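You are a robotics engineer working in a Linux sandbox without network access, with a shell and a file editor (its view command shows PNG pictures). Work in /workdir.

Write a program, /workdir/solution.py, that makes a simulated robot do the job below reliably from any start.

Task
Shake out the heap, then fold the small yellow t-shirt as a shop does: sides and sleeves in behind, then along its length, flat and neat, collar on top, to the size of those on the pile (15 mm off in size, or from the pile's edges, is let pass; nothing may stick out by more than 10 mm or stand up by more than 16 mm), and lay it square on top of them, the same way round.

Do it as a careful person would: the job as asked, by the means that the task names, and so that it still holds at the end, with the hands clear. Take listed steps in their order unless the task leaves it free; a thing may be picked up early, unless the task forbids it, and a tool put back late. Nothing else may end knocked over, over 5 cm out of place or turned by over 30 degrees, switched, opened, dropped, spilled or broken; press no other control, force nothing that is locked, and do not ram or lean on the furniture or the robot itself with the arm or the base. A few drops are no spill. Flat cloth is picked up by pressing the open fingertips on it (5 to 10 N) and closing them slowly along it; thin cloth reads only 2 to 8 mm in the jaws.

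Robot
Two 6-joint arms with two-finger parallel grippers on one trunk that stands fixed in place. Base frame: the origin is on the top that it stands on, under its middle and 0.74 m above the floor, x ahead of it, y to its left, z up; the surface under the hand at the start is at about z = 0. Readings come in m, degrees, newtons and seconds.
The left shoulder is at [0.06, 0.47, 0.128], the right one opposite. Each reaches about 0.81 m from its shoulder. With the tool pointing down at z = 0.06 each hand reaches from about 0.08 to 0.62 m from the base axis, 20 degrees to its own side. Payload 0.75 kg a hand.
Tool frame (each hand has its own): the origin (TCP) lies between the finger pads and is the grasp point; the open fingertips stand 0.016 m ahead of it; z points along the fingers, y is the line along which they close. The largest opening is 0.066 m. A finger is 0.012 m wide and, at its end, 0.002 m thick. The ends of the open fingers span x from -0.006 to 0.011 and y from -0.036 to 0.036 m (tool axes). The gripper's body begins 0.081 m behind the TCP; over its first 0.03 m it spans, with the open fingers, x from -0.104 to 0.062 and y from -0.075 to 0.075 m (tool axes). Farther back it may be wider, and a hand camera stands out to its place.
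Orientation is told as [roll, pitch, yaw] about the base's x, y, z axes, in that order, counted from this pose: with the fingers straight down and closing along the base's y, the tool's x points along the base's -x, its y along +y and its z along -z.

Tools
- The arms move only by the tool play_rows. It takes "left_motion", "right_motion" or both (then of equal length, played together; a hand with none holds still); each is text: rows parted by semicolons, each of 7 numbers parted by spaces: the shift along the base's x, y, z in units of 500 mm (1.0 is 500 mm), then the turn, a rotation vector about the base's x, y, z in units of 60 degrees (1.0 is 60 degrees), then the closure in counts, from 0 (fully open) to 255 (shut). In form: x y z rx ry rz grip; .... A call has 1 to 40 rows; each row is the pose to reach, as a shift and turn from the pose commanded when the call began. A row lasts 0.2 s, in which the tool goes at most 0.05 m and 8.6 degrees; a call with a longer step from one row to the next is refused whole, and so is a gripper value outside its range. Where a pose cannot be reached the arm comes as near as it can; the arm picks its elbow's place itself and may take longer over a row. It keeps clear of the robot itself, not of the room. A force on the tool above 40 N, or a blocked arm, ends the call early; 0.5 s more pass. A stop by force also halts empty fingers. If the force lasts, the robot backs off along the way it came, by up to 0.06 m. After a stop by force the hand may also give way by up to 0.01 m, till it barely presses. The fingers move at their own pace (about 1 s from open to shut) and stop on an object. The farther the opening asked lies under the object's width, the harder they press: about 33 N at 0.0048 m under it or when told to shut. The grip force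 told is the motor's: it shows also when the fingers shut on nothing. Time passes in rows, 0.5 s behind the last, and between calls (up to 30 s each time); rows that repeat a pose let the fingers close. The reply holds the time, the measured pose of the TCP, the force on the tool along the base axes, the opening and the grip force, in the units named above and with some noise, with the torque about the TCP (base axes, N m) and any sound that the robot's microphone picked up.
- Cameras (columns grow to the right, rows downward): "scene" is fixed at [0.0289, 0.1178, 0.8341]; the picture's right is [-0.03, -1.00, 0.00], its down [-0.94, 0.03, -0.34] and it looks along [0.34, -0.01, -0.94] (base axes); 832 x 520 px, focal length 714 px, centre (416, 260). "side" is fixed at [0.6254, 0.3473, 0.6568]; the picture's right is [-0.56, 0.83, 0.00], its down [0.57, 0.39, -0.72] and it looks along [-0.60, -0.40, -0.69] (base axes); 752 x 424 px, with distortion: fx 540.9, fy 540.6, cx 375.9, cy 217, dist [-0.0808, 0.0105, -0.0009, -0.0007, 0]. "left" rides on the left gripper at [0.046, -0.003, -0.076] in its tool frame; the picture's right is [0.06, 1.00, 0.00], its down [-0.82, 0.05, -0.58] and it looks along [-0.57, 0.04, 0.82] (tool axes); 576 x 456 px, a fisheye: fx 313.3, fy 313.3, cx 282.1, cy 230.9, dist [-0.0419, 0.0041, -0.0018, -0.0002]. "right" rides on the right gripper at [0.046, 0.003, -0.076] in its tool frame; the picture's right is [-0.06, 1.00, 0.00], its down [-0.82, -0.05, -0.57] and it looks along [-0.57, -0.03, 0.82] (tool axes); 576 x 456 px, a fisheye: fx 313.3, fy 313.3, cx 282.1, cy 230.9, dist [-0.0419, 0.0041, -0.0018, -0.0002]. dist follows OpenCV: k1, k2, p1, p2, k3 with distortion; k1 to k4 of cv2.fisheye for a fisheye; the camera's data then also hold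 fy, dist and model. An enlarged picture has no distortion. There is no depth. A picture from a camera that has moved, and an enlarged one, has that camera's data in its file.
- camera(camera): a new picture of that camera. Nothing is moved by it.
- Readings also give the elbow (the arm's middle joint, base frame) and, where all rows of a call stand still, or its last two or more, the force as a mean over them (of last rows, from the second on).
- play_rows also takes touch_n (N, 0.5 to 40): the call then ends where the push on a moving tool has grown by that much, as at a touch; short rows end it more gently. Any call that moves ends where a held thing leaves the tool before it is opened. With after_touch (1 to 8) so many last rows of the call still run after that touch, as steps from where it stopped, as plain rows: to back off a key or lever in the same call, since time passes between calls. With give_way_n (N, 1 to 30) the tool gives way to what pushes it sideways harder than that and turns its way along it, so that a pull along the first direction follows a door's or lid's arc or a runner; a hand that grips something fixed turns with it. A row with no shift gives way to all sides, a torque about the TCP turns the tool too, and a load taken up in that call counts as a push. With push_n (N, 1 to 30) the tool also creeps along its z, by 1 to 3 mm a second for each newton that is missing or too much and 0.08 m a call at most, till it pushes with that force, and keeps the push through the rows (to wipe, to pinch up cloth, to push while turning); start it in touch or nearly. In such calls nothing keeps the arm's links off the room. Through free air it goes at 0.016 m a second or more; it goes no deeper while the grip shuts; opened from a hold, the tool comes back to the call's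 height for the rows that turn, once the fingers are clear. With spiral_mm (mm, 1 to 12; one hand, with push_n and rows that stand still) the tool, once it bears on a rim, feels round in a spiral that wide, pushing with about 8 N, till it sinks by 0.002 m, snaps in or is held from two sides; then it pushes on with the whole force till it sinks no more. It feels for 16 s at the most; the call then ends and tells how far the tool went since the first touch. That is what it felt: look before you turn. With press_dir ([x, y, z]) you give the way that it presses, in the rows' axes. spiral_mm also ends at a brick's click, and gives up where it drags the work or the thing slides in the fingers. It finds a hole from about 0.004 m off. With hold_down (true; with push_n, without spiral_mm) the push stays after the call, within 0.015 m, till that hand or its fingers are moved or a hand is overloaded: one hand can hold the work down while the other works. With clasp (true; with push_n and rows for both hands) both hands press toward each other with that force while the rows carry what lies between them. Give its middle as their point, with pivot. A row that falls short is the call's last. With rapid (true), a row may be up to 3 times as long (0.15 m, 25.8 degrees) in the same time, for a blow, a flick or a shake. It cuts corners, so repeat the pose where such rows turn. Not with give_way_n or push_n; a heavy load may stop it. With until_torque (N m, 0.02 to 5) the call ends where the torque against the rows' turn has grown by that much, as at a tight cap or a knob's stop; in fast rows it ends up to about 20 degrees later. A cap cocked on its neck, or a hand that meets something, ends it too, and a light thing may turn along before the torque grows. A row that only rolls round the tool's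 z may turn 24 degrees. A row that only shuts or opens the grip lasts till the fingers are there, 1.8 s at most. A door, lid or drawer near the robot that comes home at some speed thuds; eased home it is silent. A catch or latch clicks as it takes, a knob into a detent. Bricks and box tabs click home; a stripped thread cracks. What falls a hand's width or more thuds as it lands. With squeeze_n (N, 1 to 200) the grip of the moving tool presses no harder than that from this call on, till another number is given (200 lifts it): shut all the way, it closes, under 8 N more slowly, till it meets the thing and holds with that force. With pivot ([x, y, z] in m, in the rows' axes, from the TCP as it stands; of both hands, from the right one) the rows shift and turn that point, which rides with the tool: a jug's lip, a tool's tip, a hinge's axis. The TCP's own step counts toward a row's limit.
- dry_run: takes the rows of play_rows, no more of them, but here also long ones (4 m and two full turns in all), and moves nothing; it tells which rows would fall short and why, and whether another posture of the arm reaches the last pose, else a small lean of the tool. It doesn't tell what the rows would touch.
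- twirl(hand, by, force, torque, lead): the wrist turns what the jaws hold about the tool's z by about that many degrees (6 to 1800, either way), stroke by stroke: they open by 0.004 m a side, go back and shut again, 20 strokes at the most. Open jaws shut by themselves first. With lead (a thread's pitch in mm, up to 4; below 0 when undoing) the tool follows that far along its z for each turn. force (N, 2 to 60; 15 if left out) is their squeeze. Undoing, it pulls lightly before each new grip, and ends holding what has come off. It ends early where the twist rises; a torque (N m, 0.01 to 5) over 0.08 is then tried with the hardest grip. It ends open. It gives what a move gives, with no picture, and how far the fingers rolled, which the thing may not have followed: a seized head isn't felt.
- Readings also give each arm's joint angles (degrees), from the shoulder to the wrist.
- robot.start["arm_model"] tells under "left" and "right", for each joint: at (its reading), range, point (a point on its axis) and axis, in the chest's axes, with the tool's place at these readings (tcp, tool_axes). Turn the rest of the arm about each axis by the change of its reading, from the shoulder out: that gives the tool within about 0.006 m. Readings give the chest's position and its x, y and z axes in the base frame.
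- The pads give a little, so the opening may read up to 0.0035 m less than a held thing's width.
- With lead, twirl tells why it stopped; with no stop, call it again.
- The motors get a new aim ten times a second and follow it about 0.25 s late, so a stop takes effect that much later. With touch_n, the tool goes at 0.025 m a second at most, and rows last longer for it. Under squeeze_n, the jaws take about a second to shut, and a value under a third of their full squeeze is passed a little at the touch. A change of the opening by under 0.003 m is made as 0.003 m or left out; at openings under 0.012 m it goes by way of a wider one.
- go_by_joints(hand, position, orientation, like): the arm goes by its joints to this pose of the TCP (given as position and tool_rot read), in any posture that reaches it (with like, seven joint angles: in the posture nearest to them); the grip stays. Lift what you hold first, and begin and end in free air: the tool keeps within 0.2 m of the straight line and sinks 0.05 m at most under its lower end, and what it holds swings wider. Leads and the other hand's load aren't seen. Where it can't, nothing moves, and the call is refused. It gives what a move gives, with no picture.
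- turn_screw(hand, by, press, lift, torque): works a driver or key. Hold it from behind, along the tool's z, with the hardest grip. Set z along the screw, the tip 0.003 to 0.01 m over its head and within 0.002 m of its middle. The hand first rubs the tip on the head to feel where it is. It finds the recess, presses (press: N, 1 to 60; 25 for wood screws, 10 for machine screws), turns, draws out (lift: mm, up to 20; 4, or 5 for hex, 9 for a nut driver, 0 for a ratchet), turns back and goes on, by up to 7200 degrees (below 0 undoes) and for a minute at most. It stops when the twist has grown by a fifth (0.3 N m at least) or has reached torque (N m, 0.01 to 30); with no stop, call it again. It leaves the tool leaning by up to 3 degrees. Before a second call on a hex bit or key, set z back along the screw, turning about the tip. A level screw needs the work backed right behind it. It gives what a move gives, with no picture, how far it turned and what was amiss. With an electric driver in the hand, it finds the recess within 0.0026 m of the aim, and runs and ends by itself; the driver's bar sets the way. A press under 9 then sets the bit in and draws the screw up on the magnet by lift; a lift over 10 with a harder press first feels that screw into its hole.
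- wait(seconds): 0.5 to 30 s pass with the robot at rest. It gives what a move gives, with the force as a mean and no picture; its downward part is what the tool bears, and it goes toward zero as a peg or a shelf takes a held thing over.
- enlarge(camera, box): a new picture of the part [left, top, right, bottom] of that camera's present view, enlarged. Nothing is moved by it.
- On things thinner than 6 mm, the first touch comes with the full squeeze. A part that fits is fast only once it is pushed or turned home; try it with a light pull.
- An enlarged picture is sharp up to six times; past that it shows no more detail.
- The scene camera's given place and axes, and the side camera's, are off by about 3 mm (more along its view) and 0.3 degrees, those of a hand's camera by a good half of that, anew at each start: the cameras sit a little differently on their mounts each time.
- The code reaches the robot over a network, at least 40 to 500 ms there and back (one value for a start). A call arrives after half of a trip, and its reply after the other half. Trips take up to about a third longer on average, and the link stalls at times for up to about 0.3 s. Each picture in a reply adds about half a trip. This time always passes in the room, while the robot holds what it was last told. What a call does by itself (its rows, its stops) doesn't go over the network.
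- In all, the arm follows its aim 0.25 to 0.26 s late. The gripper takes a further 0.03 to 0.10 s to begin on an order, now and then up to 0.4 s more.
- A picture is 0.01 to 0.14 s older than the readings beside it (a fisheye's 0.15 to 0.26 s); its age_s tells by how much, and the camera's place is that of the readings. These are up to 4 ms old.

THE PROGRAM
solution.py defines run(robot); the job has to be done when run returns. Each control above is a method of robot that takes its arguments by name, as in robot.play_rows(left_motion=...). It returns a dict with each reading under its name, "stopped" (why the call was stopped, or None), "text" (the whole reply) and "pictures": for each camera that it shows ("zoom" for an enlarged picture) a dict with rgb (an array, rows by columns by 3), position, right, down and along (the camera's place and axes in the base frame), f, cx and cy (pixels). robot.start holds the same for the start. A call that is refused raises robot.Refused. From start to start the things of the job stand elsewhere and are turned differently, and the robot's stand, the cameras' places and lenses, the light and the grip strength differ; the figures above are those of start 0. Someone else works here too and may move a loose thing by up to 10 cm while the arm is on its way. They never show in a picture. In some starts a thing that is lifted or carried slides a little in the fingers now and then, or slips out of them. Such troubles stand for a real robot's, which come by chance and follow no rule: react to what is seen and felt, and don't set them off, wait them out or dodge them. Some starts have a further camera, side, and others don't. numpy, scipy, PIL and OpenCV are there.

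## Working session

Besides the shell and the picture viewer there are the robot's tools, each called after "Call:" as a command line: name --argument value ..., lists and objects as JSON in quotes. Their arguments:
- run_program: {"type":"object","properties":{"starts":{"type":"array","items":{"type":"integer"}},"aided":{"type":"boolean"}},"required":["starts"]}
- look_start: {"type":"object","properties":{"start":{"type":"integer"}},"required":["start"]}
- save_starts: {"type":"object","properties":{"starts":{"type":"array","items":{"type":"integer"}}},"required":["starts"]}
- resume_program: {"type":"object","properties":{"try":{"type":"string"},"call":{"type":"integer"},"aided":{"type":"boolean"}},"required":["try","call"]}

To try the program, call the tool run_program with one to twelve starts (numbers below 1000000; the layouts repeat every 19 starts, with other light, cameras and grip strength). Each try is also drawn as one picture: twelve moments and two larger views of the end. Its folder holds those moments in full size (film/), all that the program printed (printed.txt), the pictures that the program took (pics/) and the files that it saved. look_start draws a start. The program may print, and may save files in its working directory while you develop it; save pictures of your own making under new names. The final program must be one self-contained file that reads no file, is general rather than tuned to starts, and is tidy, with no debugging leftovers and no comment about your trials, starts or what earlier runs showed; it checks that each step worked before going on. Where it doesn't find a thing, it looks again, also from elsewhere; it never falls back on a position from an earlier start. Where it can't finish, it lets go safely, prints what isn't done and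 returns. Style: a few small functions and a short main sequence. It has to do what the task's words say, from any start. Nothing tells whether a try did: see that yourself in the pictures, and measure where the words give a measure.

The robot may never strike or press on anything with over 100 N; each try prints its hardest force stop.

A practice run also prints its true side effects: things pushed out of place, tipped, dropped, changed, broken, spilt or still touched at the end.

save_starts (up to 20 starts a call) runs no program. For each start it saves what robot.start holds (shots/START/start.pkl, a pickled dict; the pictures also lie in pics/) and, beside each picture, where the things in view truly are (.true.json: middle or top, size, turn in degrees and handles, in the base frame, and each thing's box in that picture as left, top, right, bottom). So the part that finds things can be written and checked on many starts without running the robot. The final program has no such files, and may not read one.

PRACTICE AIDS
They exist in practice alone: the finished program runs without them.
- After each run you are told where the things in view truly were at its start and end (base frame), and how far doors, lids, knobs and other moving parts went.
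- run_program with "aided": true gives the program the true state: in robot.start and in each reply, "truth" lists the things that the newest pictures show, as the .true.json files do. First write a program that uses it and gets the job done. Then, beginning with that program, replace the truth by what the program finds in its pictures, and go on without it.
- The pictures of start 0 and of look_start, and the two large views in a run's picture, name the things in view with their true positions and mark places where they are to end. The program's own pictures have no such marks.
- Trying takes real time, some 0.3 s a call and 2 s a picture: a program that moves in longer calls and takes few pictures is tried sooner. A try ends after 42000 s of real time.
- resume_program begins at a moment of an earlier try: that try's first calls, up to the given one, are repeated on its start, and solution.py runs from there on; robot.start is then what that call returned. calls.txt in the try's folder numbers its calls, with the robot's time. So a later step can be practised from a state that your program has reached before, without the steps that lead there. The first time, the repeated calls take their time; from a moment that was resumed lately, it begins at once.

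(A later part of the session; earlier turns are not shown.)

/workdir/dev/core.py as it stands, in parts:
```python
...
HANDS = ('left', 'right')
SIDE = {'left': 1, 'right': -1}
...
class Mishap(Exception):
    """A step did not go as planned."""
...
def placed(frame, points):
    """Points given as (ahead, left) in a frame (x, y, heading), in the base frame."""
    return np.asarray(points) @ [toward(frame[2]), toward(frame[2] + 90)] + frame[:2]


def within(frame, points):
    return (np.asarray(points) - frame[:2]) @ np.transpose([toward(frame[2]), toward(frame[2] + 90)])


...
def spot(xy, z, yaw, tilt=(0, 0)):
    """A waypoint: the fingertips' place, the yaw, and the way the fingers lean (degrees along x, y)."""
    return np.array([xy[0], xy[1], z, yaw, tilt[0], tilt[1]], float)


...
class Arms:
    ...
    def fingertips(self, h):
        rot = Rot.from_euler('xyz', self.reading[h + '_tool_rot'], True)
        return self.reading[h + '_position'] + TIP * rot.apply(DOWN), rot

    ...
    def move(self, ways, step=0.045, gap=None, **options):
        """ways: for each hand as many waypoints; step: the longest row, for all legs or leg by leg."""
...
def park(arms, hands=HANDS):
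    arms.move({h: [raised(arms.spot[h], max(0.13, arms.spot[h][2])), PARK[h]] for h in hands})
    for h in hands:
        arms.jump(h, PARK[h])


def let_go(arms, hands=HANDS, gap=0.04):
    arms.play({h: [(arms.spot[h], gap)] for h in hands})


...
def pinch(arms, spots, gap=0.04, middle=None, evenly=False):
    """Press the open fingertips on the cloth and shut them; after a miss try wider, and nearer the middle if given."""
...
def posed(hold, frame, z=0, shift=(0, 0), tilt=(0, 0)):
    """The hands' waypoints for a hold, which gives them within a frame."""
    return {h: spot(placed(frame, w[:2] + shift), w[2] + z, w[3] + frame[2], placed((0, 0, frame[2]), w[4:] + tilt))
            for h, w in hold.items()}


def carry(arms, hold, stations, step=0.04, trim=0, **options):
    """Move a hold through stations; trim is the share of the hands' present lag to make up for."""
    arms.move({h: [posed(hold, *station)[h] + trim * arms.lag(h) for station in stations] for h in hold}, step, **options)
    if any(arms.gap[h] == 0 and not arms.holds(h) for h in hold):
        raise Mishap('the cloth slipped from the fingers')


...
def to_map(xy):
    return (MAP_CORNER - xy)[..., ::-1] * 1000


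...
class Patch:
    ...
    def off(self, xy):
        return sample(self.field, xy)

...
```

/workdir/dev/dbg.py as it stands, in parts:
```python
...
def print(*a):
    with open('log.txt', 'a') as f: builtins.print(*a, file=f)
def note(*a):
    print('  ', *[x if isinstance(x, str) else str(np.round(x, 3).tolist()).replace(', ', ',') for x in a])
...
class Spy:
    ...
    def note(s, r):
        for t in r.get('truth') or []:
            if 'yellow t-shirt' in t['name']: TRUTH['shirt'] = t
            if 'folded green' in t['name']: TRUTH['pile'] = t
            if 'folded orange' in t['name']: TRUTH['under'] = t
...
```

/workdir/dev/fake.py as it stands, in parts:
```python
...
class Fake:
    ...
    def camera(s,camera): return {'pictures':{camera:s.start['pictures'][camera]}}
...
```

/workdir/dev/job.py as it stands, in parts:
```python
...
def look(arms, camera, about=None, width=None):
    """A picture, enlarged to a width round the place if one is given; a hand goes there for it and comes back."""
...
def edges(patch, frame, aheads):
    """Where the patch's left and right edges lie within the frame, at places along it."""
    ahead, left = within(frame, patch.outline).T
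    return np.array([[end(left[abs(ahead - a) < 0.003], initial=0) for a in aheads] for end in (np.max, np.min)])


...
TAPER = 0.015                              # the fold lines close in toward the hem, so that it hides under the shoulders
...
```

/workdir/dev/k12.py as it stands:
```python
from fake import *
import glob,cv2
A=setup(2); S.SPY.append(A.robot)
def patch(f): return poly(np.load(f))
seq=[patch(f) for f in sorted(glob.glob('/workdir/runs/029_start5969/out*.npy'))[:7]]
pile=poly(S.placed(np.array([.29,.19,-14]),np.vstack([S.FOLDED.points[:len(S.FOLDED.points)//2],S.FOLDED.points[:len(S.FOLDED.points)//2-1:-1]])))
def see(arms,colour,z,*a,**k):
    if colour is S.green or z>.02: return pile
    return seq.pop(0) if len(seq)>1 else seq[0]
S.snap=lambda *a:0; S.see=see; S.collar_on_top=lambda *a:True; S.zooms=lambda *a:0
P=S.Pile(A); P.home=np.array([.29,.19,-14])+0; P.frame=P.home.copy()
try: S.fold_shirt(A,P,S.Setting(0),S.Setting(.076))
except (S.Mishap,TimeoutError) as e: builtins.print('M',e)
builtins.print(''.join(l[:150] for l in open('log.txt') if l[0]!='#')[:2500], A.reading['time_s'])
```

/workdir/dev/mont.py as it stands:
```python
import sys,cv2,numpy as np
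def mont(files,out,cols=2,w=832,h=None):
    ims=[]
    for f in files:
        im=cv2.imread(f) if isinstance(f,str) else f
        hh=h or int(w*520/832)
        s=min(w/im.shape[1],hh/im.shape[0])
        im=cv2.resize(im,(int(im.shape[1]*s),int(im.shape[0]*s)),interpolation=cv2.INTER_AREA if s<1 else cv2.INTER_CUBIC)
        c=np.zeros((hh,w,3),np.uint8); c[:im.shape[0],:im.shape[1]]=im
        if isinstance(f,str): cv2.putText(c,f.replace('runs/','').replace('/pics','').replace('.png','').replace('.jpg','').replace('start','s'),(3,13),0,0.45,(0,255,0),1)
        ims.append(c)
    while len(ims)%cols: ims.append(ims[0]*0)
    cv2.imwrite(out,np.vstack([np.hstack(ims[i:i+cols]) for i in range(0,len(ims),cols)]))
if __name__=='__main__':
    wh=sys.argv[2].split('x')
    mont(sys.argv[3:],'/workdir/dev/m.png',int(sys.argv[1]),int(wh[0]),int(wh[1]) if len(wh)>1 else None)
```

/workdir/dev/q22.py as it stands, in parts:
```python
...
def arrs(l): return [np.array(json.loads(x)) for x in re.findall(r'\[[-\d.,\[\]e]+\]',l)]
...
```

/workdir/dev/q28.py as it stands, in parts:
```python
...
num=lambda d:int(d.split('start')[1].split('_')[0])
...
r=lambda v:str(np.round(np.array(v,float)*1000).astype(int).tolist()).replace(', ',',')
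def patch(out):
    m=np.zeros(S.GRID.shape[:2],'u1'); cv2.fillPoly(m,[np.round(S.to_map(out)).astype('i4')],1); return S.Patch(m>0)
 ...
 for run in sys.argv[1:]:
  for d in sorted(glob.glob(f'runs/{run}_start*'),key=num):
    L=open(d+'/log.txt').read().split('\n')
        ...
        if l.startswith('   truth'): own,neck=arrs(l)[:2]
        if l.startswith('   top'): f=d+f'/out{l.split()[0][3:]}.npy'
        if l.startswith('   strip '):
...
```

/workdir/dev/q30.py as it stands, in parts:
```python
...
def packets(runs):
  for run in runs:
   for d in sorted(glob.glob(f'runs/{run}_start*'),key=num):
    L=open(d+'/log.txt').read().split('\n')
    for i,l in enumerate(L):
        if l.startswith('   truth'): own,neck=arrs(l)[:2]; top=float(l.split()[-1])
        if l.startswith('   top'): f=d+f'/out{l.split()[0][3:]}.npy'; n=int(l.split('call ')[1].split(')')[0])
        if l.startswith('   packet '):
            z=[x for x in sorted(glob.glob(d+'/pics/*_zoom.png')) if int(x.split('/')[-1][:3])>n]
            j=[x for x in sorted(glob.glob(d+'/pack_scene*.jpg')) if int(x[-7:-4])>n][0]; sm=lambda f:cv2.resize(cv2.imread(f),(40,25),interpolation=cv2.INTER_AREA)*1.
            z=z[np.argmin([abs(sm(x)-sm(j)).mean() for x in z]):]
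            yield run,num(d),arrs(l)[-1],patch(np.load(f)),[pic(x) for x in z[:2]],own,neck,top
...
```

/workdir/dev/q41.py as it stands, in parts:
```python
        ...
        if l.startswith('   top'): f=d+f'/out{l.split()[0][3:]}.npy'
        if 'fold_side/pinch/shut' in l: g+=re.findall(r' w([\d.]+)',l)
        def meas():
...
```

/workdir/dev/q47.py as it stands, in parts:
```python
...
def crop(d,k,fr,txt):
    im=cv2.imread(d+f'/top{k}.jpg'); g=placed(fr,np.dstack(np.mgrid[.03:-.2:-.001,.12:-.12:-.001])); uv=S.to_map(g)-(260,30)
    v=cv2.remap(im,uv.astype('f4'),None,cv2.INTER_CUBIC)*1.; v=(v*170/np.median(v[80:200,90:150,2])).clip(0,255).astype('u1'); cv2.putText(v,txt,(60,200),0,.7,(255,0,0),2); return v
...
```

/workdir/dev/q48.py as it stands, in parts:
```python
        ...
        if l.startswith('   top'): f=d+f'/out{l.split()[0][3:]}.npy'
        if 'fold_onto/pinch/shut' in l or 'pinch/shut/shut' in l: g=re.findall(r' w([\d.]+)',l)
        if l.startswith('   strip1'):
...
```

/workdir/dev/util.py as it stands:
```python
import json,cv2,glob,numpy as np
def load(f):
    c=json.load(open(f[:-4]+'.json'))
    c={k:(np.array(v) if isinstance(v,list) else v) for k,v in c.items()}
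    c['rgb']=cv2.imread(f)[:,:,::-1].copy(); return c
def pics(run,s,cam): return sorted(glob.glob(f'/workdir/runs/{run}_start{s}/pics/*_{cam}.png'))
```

View /workdir/dev/m.png

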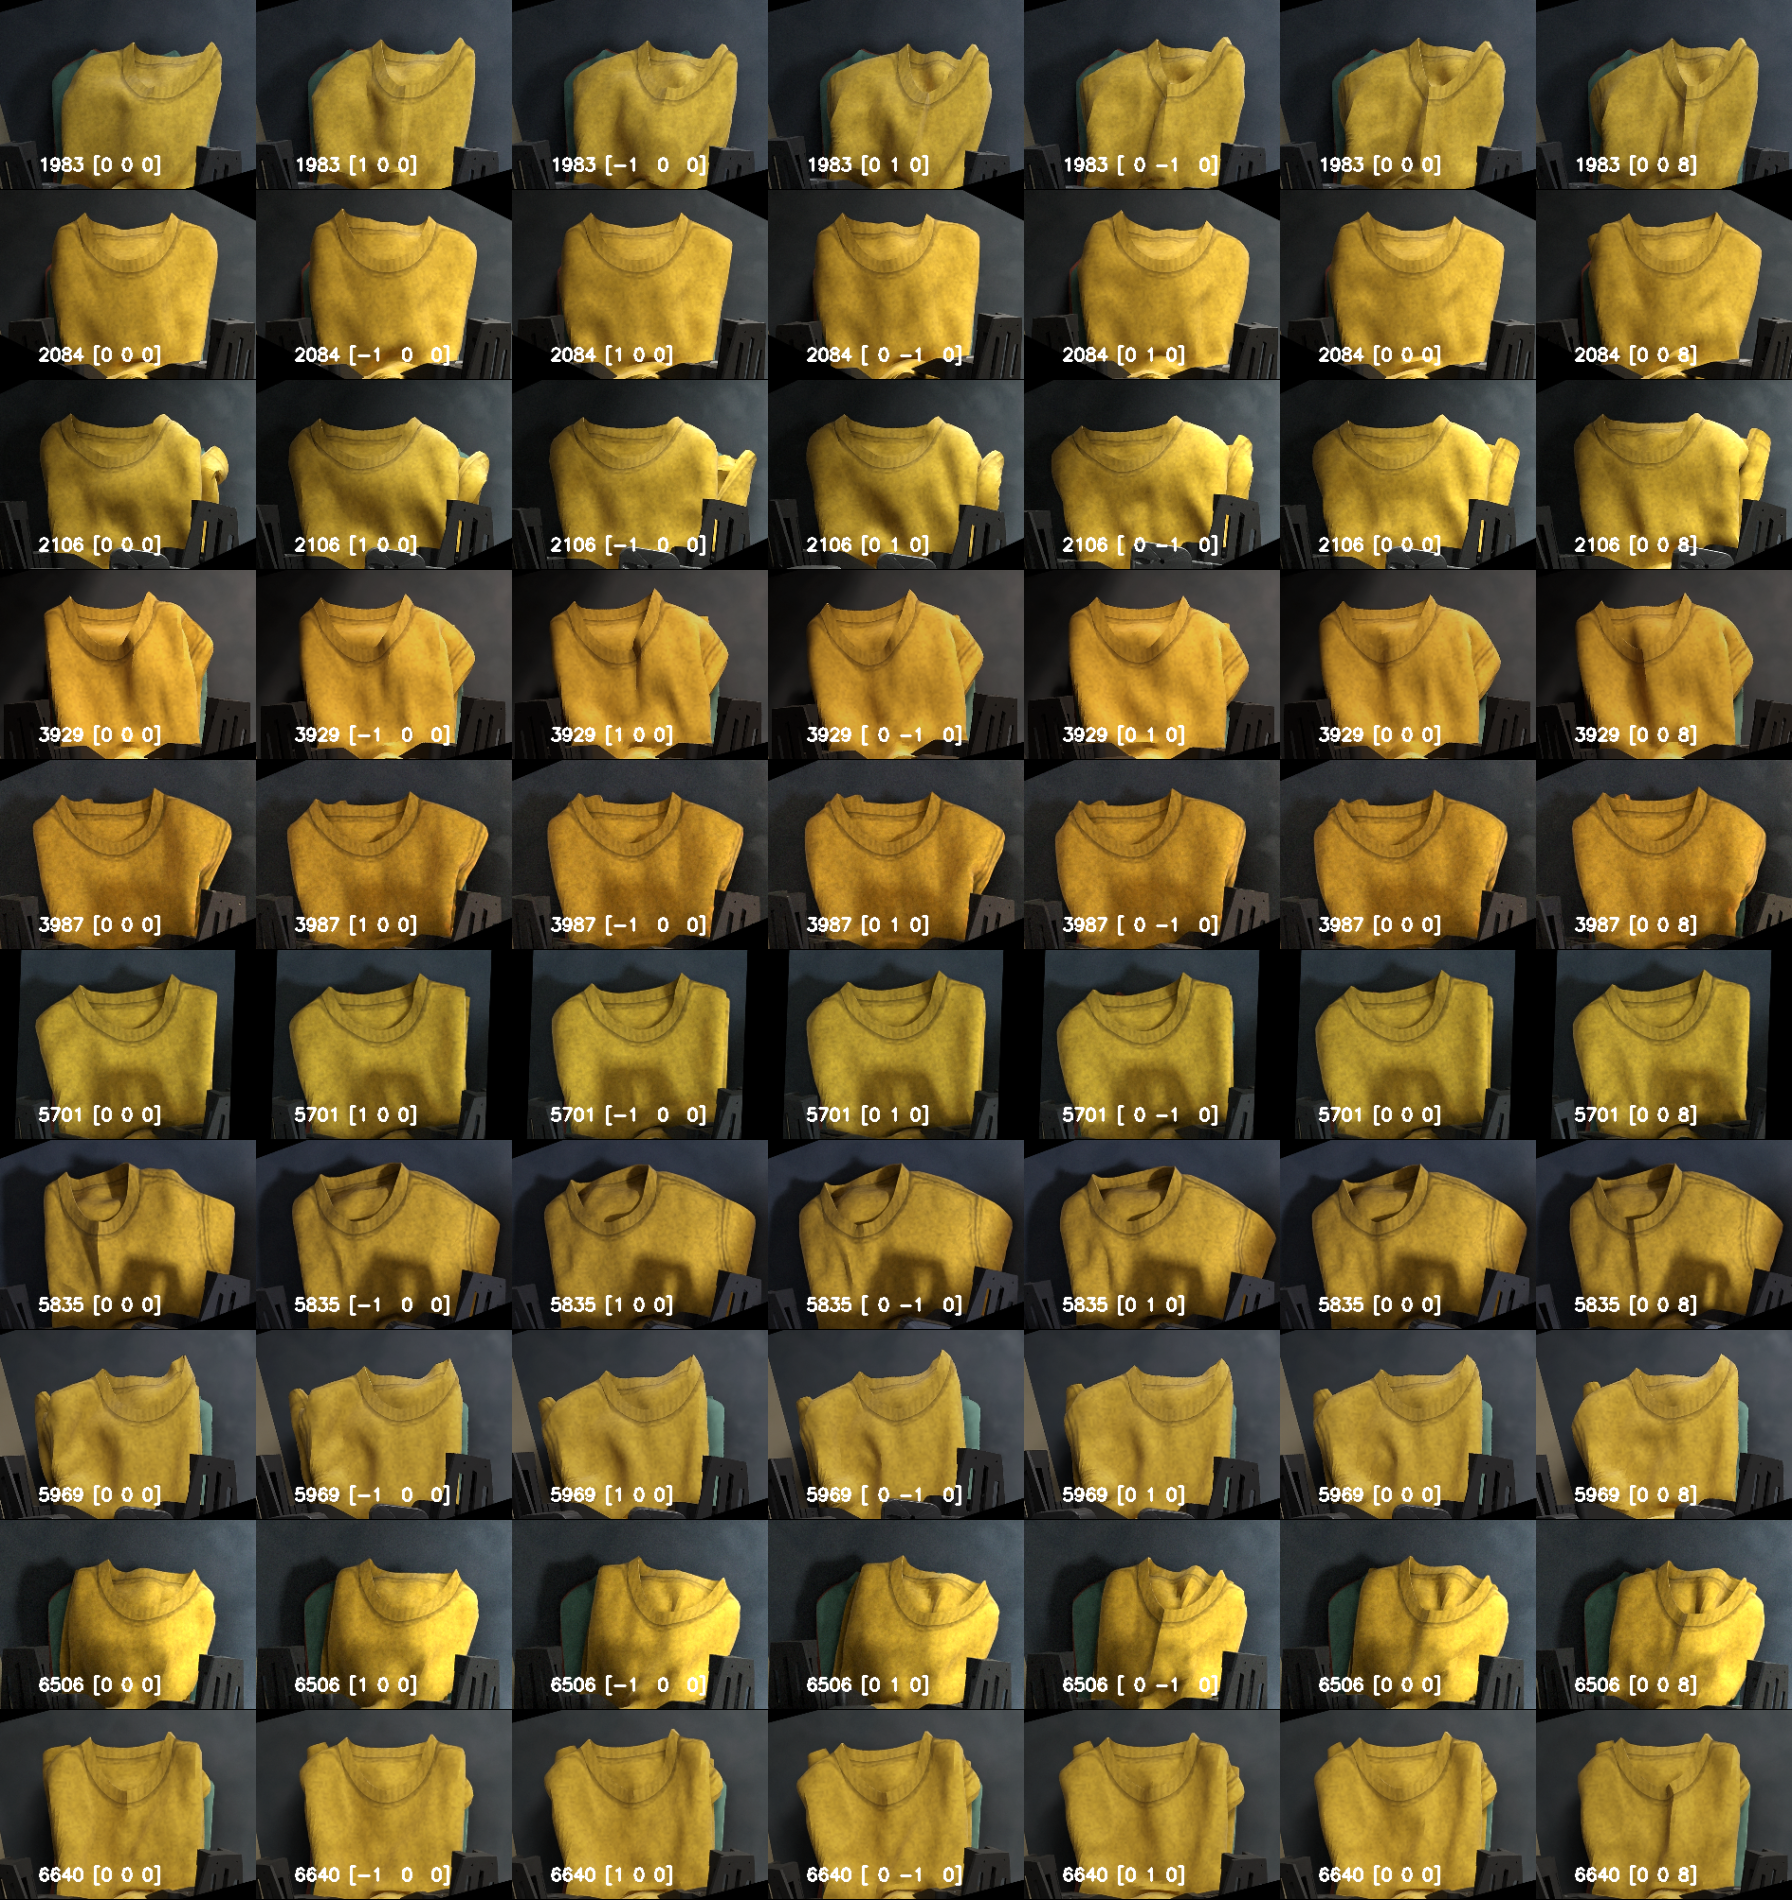

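```bash
cd /workdir; cat > dev/q49.py <<'E'
from q30 import *
ims=[]
def crop(d,k,fr,txt):
    im=cv2.imread(d+f'/top{k}.jpg'); g=placed(fr,np.dstack(np.mgrid[.03:-.39:-.001,.25:-.25:-.001])); uv=S.to_map(g)-(260,30)
    v=cv2.remap(im,uv.astype('f4'),None,cv2.INTER_CUBIC)*1.; v=(v*170/np.median(v[100:300,220:280,2])).clip(0,255).astype('u1'); cv2.putText(v,txt,(0,400),0,1.2,(255,255,255),2); return v
for s in sys.argv[2:]:
    d=f'runs/{sys.argv[1]}_start{s}'; L=open(d+'/log.txt').read().split('\n'); c={}; sn=[cv2.imread(f) for f in sorted(glob.glob(d+'/snap*.jpg'))]
    for i,l in enumerate(L):
        if l.startswith('   truth'): own,neck=arrs(l)[:2]
        if l.startswith('   top'): k=l.split()[0][3:]
        for key in 'FACE','edge','strip':
            if l.startswith('   '+key+' '): c[key]=crop(d,k,np.array([*neck[:2],arrs(l)[0][2]]),s)
    ims+=[c['FACE'],sn[0],c['edge'],sn[1],c['strip'],sn[2]]
mont(ims,'dev/m.png',6,320,230)
E
python3 dev/q49.py 033 1983 2084 2106 3929 3987 5701 5835 5969
```

```text
(no output)
```

View /workdir/dev/m.png

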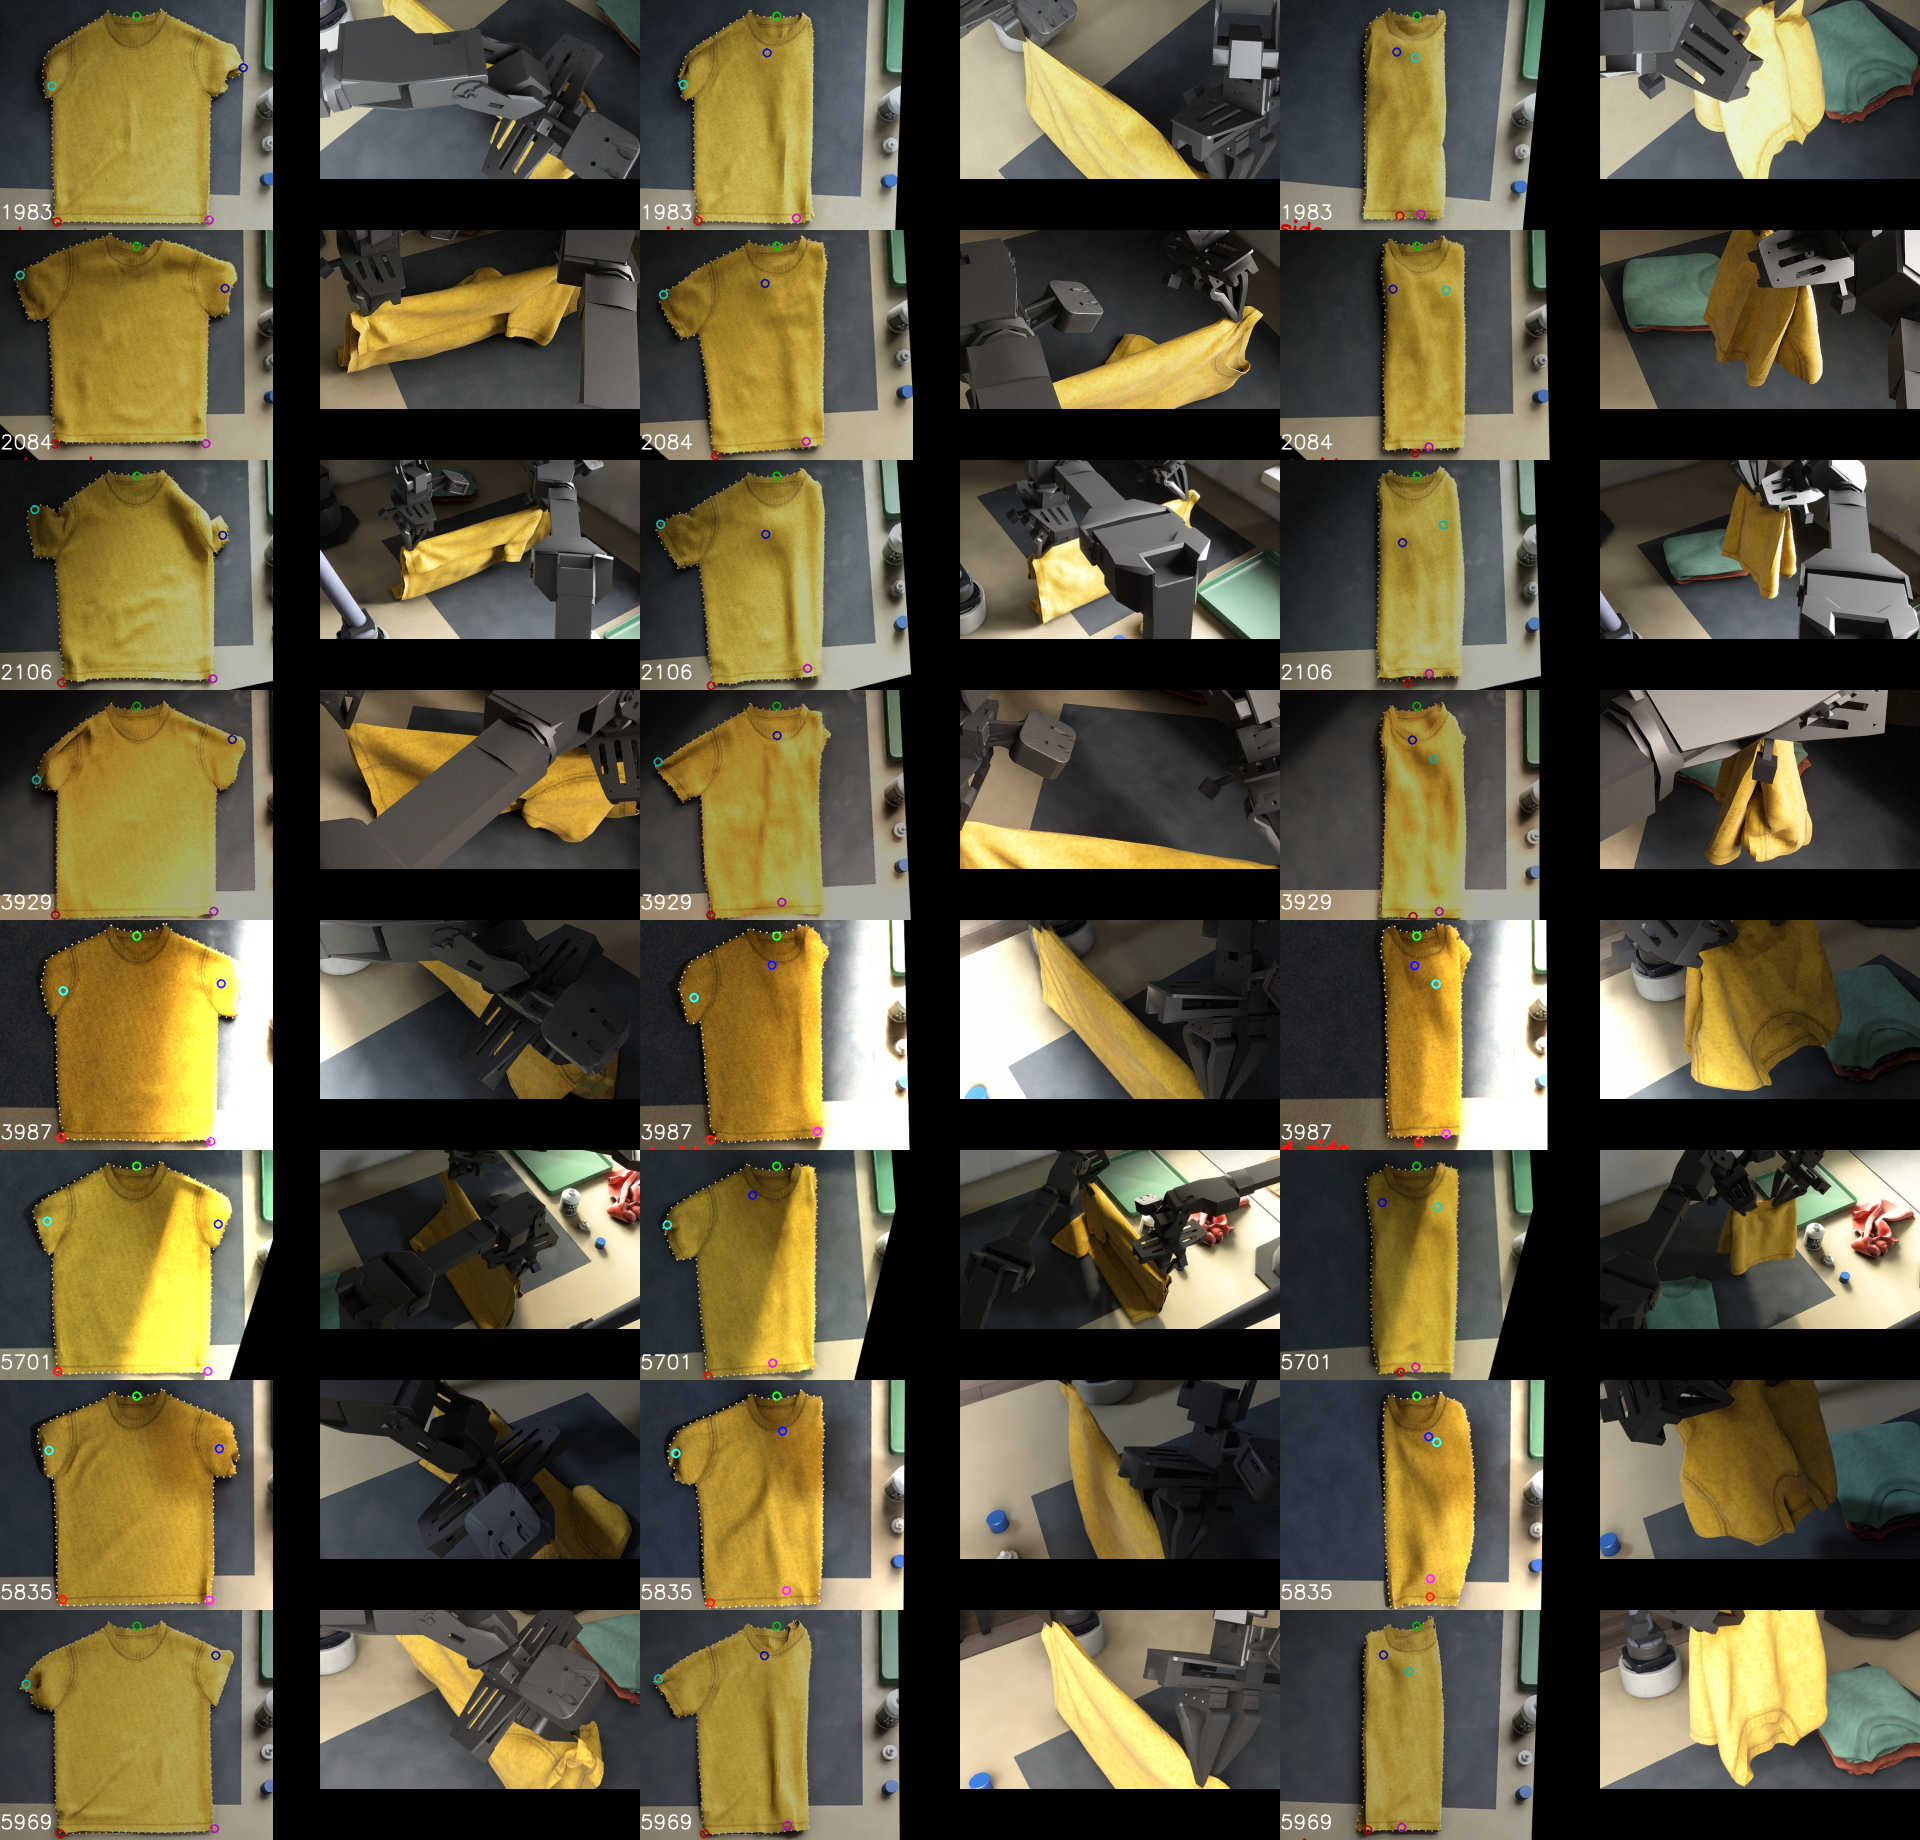

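```bash
cd /workdir; grep -A16 FACE runs/033_start5969/log.txt | tail -17 | cut -c1-190; grep sighted runs/033_start5969/log.txt; cat > dev/q50.py <<'E'
from q28 import *
import pickle
R=[]
for run in sys.argv[1:]:
  for d in sorted(glob.glob(f'runs/{run}_start*'),key=num):
    L=open(d+'/log.txt').read().split('\n'); x=None
    for i,l in enumerate(L):
        if l.startswith('   truth'): own,neck=arrs(l)[:2]
        if l.startswith('   top'): f=d+f'/out{l.split()[0][3:]}.npy'
        if l.startswith('   FACE'): x=dict(run=run,s=num(d),frame=arrs(l)[0],neck=[neck],own=[own],shut=[],settle=[],sight={},e=[]); 
        if x is None: continue
        if l.startswith('   settle'): x['settle'].append((l.split()[1],float(l.split()[2]),float(l.split()[3]),*arrs(l)))
        if 'fold_side/pinch/shut' in l and l.count('|')==2: x['shut'].append((arrs(l),[float(v) for v in re.findall(r' w([\d.]+)',l)]))
        if l.startswith('   sighted'): x['sight'][l.split()[1]]=(arrs(l)[0],float(l.split()[-1]))
        if l.startswith(('   edge','   strip ')):
            P=patch(np.load(f)); fr=arrs(l)[0]; n=within(fr,neck[:2]); x['e'].append(S.edges(P,fr,n[0]-np.array([.025,.05,.1,.185,.345]))-n[1]); x['neck'].append(neck); x['own'].append(own)
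            if l.startswith('   edge'): R.append(x)
pickle.dump(R,open('/tmp/folds.pkl','wb'))
E
python3 dev/q50.py 026 027 028 029 030 031 032 033; cat > dev/q51.py <<'E'
from q28 import *
import pickle
R=pickle.load(open('/tmp/folds.pkl','rb'))
for s in sorted({x['s'] for x in R}):
    X=[x for x in R if x['s']==s]; sg=[[np.mean([x['sight'][h][0] for x in X if h in x['sight'] and x['sight'][h][1]>.71] or [[0,0]],0)[1] for h in S.HANDS]]
    o=[]
    for x in X:
        a,g=x['shut'][0]; y=(a[3][1]+a[4][1])/1000
        p=x['neck'][0][1]-y-np.radians(x['frame'][2])*.033
        o.append(f"{p*1000:.0f}>{-x['e'][0][1,0]*1000:.0f}")
    o.append('| L')
    for x in X:
        if len(x['e'])<2: continue
        a,g=x['shut'][-1]; y=(a[0][1]+a[1][1])/1000; o.append(f"{(y-x['neck'][1][1])*1000:.0f}>{x['e'][1][0,0]*1000:.0f}")
    print(s,r(sg[0]),'fe',r(np.mean([within(x['frame'],x['neck'][0][:2])[1] for x in X])),'roll',round(np.mean([x['settle'][0][4][1] for x in X]),1),*o)
E
python3 dev/q51.py
```

```text
   FACE True [0.511,0.034,0.239] said True
#46 124.0s/1245 pinch/touch_down | l [146,-39,33] e[0,2,-4] F[0,-1,2] w35.7 | r [473,-43,33] e[-3,0,-3] F[0,1,2] w35.7
#47 125.5s/1253 touch_down/settle | l [146,-42,14] e[-1,3,-5] F[-1,5,1] w35.7 | r [476,-43,14] e[-1,-1,-10] F[8,8,6] w35.7
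#48 127.9s/1279 touch_down/settle | l [146,-42,3] e[0,1,-3] F[1,-2,12] w35.0 | r [476,-43,3] e[-1,-1,1] F[7,7,8] w35.7
#49 130.2s/1309 touch_down/settle | l [146,-42,3] e[-1,1,-2] F[0,-2,8] w35.7 | r [476,-43,3] e[0,-1,2] F[-1,-1,8] w35.4
   settle right 3.812 4.515 [6.103,-4.392] [-0.006,1.345] [0.264,-0.487]
   settle left 0.116 0.503 [6.883,-6.486] [-0.002,0.58] [-1.284,1.216]
#50 137.1s/1416 pinch/shut/shut | l [146,-42,3] e[0,0,-5] F[0,4,10] w6.8 | r [476,-43,3] e[2,-2,-1] F[-6,-6,10] w2.0
#51 139.6s/1450 fold_side | l [148,61,163] e[-1,0,-22] F[2,-9,-1] w3.1 | r [479,56,163] e[0,-1,-37] F[8,10,-1] w1.7
#52 141.7s/1472 fold_side | l [149,79,154] e[0,2,-10] F[0,0,3] w3.1 | r [479,75,169] e[-3,2,-20] F[-4,-5,-2] w1.7
#55 146.4s/1526 fold_side | l [146,-61,16] e[2,5,-13] F[-2,12,2] w3.1 | r [481,-66,16] e[-5,2,-21] F[8,7,1] w2.0
#56 147.7s/1546 fold_sides/fold_side/let_go | l [146,-61,16] e[2,4,-14] F[-2,12,0] w20.1 | r [481,-66,16] e[-6,3,-18] F[8,8,1] w19.0
#57 149.2s/1563 fold_side | l [146,-83,60] e[0,5,-32] F[2,-12,-2] w20.1 | r [481,-88,60] e[-5,-2,-30] F[1,1,-5] w20.1
#58 154.4s/1567 fold_side/park | l [280,470,200] e[-2,1,-12] F[-3,0,-2] w20.1 | r [200,-300,200] e[2,1,-7] F[4,4,1] w20.1
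#59 155.6s/1568 fold_sides/fold_side/park/jump | l [280,470,200] e[-2,1,-6] F[-1,0,-4] w20.1
#60 156.7s/1568 fold_sides/fold_side/park/jump | r [200,-300,200] e[0,-1,-6] F[0,1,-2] w20.1
   truth [[0.127,0.128,0.002],[0.14,-0.024,0.002],[0.451,0.016,0.002],[0.411,0.21,0.011]] neck [0.505,-0.007,0.002] open 0.68 top 0.026
   sighted left [0.006,0.002] 0.849
   sighted right [0.015,-0.005] 0.854Traceback (most recent call last):
  File "/workdir/dev/q51.py", line 8, in <module>
    a,g=x['shut'][0]; y=(a[3][1]+a[4][1])/1000
        ~~~~~~~~~^^^
IndexError: list index out of range
```

```bash
cd /workdir; sed -i "s#if 'fold_side/pinch/shut' in l and l.count('|')==2:#if 'fold_side/let_go' in l: x['rel'].append(arrs(l))\n        if ('fold_side/pinch/shut' in l or 'pinch/shut/shut' in l) and l.count('|')==2 and len(x['shut'])==len(x['e'])<2:#; s#shut=\[\],#shut=[],rel=[],#" dev/q50.py; python3 dev/q50.py 026 027 028 029 030 031 032 033; sed -i 's#{-x\[.e.\]\[0\]\[1,0\]\*1000:.0f}")#{-x["e"][0][1,0]*1000:.0f}/z{x["rel"][0][3][2]+x["rel"][0][4][2]-x["settle"][0][1]:.0f}")#' dev/q51.py; python3 dev/q51.py
```

```text
1983 [5,-7] fe -7 roll 1.1 70>74/z-4 70>76/z-2 76>75/z-2 71>76/z-0 69>62/z-3 72>70/z-3 54>41/z-5 55>43/z-4 68>67/z-4 | L 83>96 64>75 90>86 80>78 89>81 77>70 101>69 101>86 82>92
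2084 [1,-6] fe -13 roll 1.0 65>78/z1 58>93/z4 | L 65>69 57>64
2106 [4,-5] fe -3 roll 1.0 79>88/z-7 70>84/z-6 81>97/z-7 76>87/z-7 75>81/z-5 74>82/z-3 | L 59>67 58>63 51>63 60>67 63>65 63>71
3829 [1,-8] fe -2 roll 0.2 75>94/z4 74>79/z4 76>76/z3 72>78/z2 70>69/z2 72>79/z4 | L 66>65 65>66 81>74 76>71 72>70 72>67
3929 [-3,-11] fe -1 roll 0.2 77>86/z0 78>79/z-2 83>87/z2 77>72/z1 75>77/z-2 74>84/z-1 | L 65>66 63>74 75>77 71>66 70>75 66>64
3952 [0,-9] fe 2 roll -0.4 78>92/z2 81>92/z4 79>82/z2 76>83/z1 | L 53>54 63>68 68>71 66>62
3987 [2,-8] fe 2 roll 1.1 82>100/z-7 80>90/z-7 83>94/z-7 82>88/z-8 82>90/z-8 76>94/z-7 67>82/z-10 65>78/z-9 77>95/z-8 | L 53>69 54>63 66>74 65>71 59>61 56>57 65>49 73>70 65>66
5701 [5,0] fe -6 roll 0.4 70>72/z-4 71>82/z-2 71>83/z-4 67>79/z-2 77>88/z-0 73>83/z-3 72>84/z2 69>74/z-3 55>65/z-3 46>50/z-7 64>74/z-0 | L 78>94 71>87 60>89 60>78 63>75 66>87 61>68 72>59 76>81 89>88 76>93
5835 [0,-6] fe -2 roll 0.2 76>83/z-7 78>88/z-9 78>86/z-9 70>82/z-7 81>90/z-7 77>85/z-5 73>69/z-8 76>87/z-4 71>80/z-8 72>84/z-9 | L 79>75 69>70 67>68 69>70 74>79 70>78 85>86 64>66 73>70 66>60
5969 [2,-5] fe -8 roll 1.4 69>66/z-5 72>81/z-5 70>73/z-6 65>67/z-8 74>82/z-3 73>66/z-4 70>74/z-8 74>61/z-6 | L 90>95 74>77 78>91 79>77 77>75 84>92 74>65 89>94
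6103 [2,-3] fe -4 roll 0.6 75>77/z-3 72>60/z-3 | L 73>84 87>71
6237 [-4,-11] fe 1 roll 1.6 78>86/z-2 81>84/z-2 80>121/z-1 80>86/z-2 60>70/z-3 | L 70>65 74>65 63>52 77>73
6371 [-3,-2] fe 2 roll -0.2 77>82/z1 74>88/z3 73>81/z5 65>80/z4 66>90/z3 | L 65>60 64>64 54>44 81>70 56>43
6506 [-2,-16] fe -2 roll 0.5 79>93/z-1 85>89/z-2 70>101/z2 67>86/z-2 88>102/z-0 63>74/z-0 84>104/z1 67>79/z-1 | L 66>70 63>57 55>52 52>50 54>72 74>77 45>53 69>71
6640 [6,-2] fe -6 roll 0.0 67>81/z-1 71>82/z-3 72>82/z-3 71>79/z-3 71>75/z-3 66>73/z-3 | L 79>92 75>67 84>83 75>86 74>70 80>79
6782 [2,-3] fe -4 roll 0.6 75>63/z3 77>62/z2 79>71/z1 66>59/z1 80>73/z3 80>73/z4 72>60/z1 76>84/z4 56>48/z5 56>49/z5 | L 93>95 100>92 78>95 81>84 85>87 74>83 85>73 72>64 89>82 94>94
6897 [0,-7] fe -1 roll -1.2 73>87/z3 73>86/z3 62>53/z1 | L 67>63 96>85
7042 [8,2] fe -10 roll -1.0 63>47/z3 66>61/z5 66>63/z5 59>52/z7 62>44/z5 74>70/z7 75>70/z7 72>52/z8 | L 109>133 100>116 86>104 95>113 102>106 73>89 72>89 90>107
7180 [6,-19] fe -5 roll 0.9 68>51/z3 72>64/z3 71>69/z6 76>51/z4 | L 101>109 91>111 76>67 91>91
```

```bash
cd /workdir; ls runs/*/touch*.pkl | sed 's#/touch.*##' | uniq -c | tr '\n' ' '; cat dev/q9.py; ls runs/015_start500 | tr '\n' ' '
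```

```text
      1 runs/023_start3929       1 runs/024_start1900       1 runs/024_start1983       1 runs/024_start2084       1 runs/024_start2106       1 runs/024_start3829       1 runs/024_start3863       1 runs/024_start3929       1 runs/024_start3950       1 runs/024_start3952       1 runs/024_start3987       1 runs/025_start1900       1 runs/025_start1983       1 runs/025_start2084       1 runs/025_start2106       1 runs/025_start3829       1 runs/025_start3887       1 runs/025_start3909       1 runs/025_start3929       1 runs/025_start3952       1 runs/025_start3987 import glob,json,numpy as np,sys,cv2,re
sys.path.insert(0,'/workdir'); import solution as S
from solution import *
from builtins import print
from util import load
from mont import mont
def hand_error(cam, tips, patch, z, clear=45):
    r, g, b = channels(cam['rgb'], 1)
    mask = ((np.minimum(r, g) - b) / (np.maximum(r, g) + 12) > 0.33) & (g > 0.45 * r) & (g < 1.1 * r)
    uv = np.argwhere(mask & ~ndimage.binary_erosion(mask, border_value=1))[::3, ::-1] - [cam['cx'], cam['cy']]
    uv = uv[(dist(uv, 0) < 280) & ((uv[:, 1] < -80) | (abs(uv[:, 0]) < clear))] / cam['f']
    xy = cv2.fisheye.undistortPoints(uv[None], np.eye(3), np.array(cam['dist']))[0]
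    rays = xy @ [cam['right'], cam['down']] + cam['along']
    rays = rays[unit(rays)[:, 2] < -0.3]
    def seen(e):
        turn = Rot.from_rotvec(e[3:])
        eye, way = tips + e[:3] + turn.apply(cam['position'] - tips), turn.apply(rays)
        return (eye + way * (z - eye[2]) / way[:, 2:])[:, :2]
    weight = -unit(rays)[:, 2]
    e = np.zeros(6)
    for scale in 0.008, 0.002:
        e = optimize.least_squares(lambda e: np.r_[np.arctan(weight * patch.off(seen(e)) / scale), 2 * e / [0.008, 0.008, 0.005, 0.05, 0.05, 0.05]], e, diff_step=1e-3, x_scale=[1,1,1,8,8,8]).x
    return e, np.mean(abs(weight * patch.off(seen(e))) < 0.003), seen(e), seen(0*e)
ims=[]
for st in sys.argv[1:]:
    fs=sorted(glob.glob(f'runs/015_start{st}/pics/*.png'))
    hands=[f for f in fs if ('left' in f or 'right' in f) and '/000' not in f]
    num=lambda f:int(f.split('/')[-1][:3])
    pairs=[(a,b) for a,b in zip(hands,hands[1:]) if num(b)==num(a)+1 and a[-8:]!=b[-8:]]
    first=[f for f in fs if 'scene' in f][1]
    for p in pairs:
        if abs(load(p[0])['right'][0])>0.7: continue
        sc=[f for f in fs if 'scene' in f and f<p[0]][-1]
        P=S.Patch(S.yellow(S.plan_view(load(sc),0.004),S.plan_view(load(first),0.004)))
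        for f in p:
            c=load(f); s=1 if 'left' in f else -1
            T=np.array([[.06*s,1,0],[-.82,.05*s,-.575],[-.57,.035*s,.82]]); R=np.array([c['right'],c['down'],c['along']]).T@np.linalg.inv(T.T)
            tips=c['position']+R@[-.046,.003*s,.092]
            e,ok,q,q0=hand_error(c,tips,P,0.004)
            print(st,f[-13:-4],np.round(tips*1000).astype(int),np.round(e[:3]*1000).astype(int),np.round(np.degrees(e[3:]),1),round(ok,2),len(q))
            im=S.plan_view(load(sc),0.004)[:,:,::-1].copy()
            for Q,col in (q0,(0,0,255)),(q,(255,255,255)):
                for x in Q: cv2.circle(im,tuple(int(v) for v in S.to_map(x)),2,col,-1)
            u,v=S.to_map(tips[:2]).astype(int); cv2.circle(im,(int(u),int(v)),5,(0,255,0),-1)
            ims.append(cv2.getRectSubPix(im,(300,300),(float(u),float(v-50))))
mont(ims,'dev/m.png',8,200,200)
calls.txt face_scene048.jpg face_scene094.jpg film.png log.txt pack_scene156.jpg pack_side157.jpg printed.txt snap039.jpg snap085.jpg snap100.jpg snap114.jpg snap142.jpg snap144.jpg snap146.jpg solution.py top00.jpg top01.jpg top02.jpg top03.jpg top04.jpg top05.jpg top06.jpg top07.jpg top08.jpg top09.jpg top10.jpg top11.jpg top12.jpg top13.jpg top14.jpg top15.jpg top16.jpg top17.jpg top18.jpg 
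```

```bash
cd /workdir; cat > dev/v12.py <<'E'

LIMIT, CAP, ALL_FACES, FORCE = 0, 175, False, False
STARTS = [1983, 2106, 3829, 3929, 3987, 5701, 5835, 5969, 6506, 6782, 6640, 2084]
V = STARTS.index(START) if START in STARTS else 0
VARIANT = LOW, = [(V + V // 2) % 2]
def fold_side(arms, shirt, frame, goal, s, half):
    line = np.arange(-0.45, 0.03, 0.001)
    line = line[shirt.off(placed(frame, np.c_[line, s * (half + TAPER * line)])) < 0]
    if len(line) < 320:
        raise Mishap('the shirt has not stayed flat')
    ends = dict(zip(HANDS[::s], (line[-1] - 0.024 - 0.018 * LOW, line[0] + 0.02)))
    def hold(stretch):
        return {h: spot((a + stretch * s * SIDE[h], s * (half + TAPER * a)), z0[h], 0) for h, a in ends.items()}
    def station(z, inward, tilt=0, where=goal):
        return where, z, (0, -s * inward), (0, -s * tilt)
    z0 = dict(left=0, right=0)
    pinch(arms, posed(hold(0), frame), 0.036, placed(frame, (-0.2, s * half)), evenly=True)
    arms.robot.camera(camera=HANDS[::s][0])
    z0 = {h: arms.fingertips(h)[0][2] for h in HANDS}; note('z0', list(z0.values()))
    more = 0.025 * (s < 0)
    carry(arms, hold(0.002), [station(0.09, 0.06, 0, frame), station(0.17 + more, 0.135 + more)], 0.03)
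    carry(arms, hold(0.002), [station(0.165 + more, 0.165 + more)] * 3 + [station(0.14, 0.155 + more)], 0.025, trim=1)
    for numbers in (0.075, 0.098 + more, 10), (0.034, 0.055, 20), (0.014, 0.013, 28):
        carry(arms, hold(0.004), [station(*numbers)], 0.02, trim=1)
    arms.robot.camera(camera=HANDS[::s][0])
    let_go(arms, gap=0.02)
    carry(arms, hold(0.004), [station(0.06, -0.009, 25)], 0.018, trim=1)
    park(arms)
    shirt = see(arms, yellow, 0.008)
    look(arms, 'scene', [*placed(goal, (-0.07, 0)), 0], 0.36)
    return shirt
_check_strip = check_strip
def check_strip(*a):
    try: _check_strip(*a)
    except Mishap as e: note('STRIP FAILED', str(e))
    raise TimeoutError
_shut = shut
def shut(arms, spots, push):
    if len(spots) == 2 and 'fold_side' in [f.name for f in traceback.extract_stack()]:
        arms.move({h: [w, w] for h, w in spots.items()})
        for h in spots: arms.robot.camera(camera=h)
        note('touch', arms.robot.n, *[arms.fingertips(h)[0] for h in spots], *[arms.reading[h + '_tool_rot'] for h in spots])
    _shut(arms, spots, push)
E
cat dev/core.py dev/job.py dev/dbg.py dev/v12.py > solution.py; cd dev; START=2106 python3 k12.py | tail -12; grep -n "chdir" fake.py
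```

```text
   settle left 13.999 13.999 [6.983,-6.983] [0.0,0.0] [0.001,0.001]
   touch 47 [0.459,-0.044,0.014] [0.149,-0.033,0.014] [-0.001,-10.0,-1.262] [0.0,0.0,-1.262]
   z0 [0.014,0.014]
   edge [0.515,-0.01,-2.229] 0.004
   settle left 13.998 14.022 [6.297,-7.325] [0.001,0.034] [0.006,-0.0]
   settle right 13.999 13.999 [6.983,-6.983] [0.0,0.0] [-0.003,-0.002]
   touch 69 [0.451,0.068,0.014] [0.143,0.075,0.014] [-0.311,-0.361,-2.206] [-0.0,0.0,-2.229]
   z0 [0.014,0.014]
   strip [0.322,-0.008,3.221] [0.389,0.165] 0.139 0.154 0.163
   profile [[0.08,-0.082],[0.079,-0.075],[0.075,-0.078],[0.073,-0.073],[0.067,-0.071]]
   lopsided -0.0 0 76.0
 138.0
41:    os.makedirs('/tmp/fk',exist_ok=True); os.chdir('/tmp/fk'); open('log.txt','w')
```

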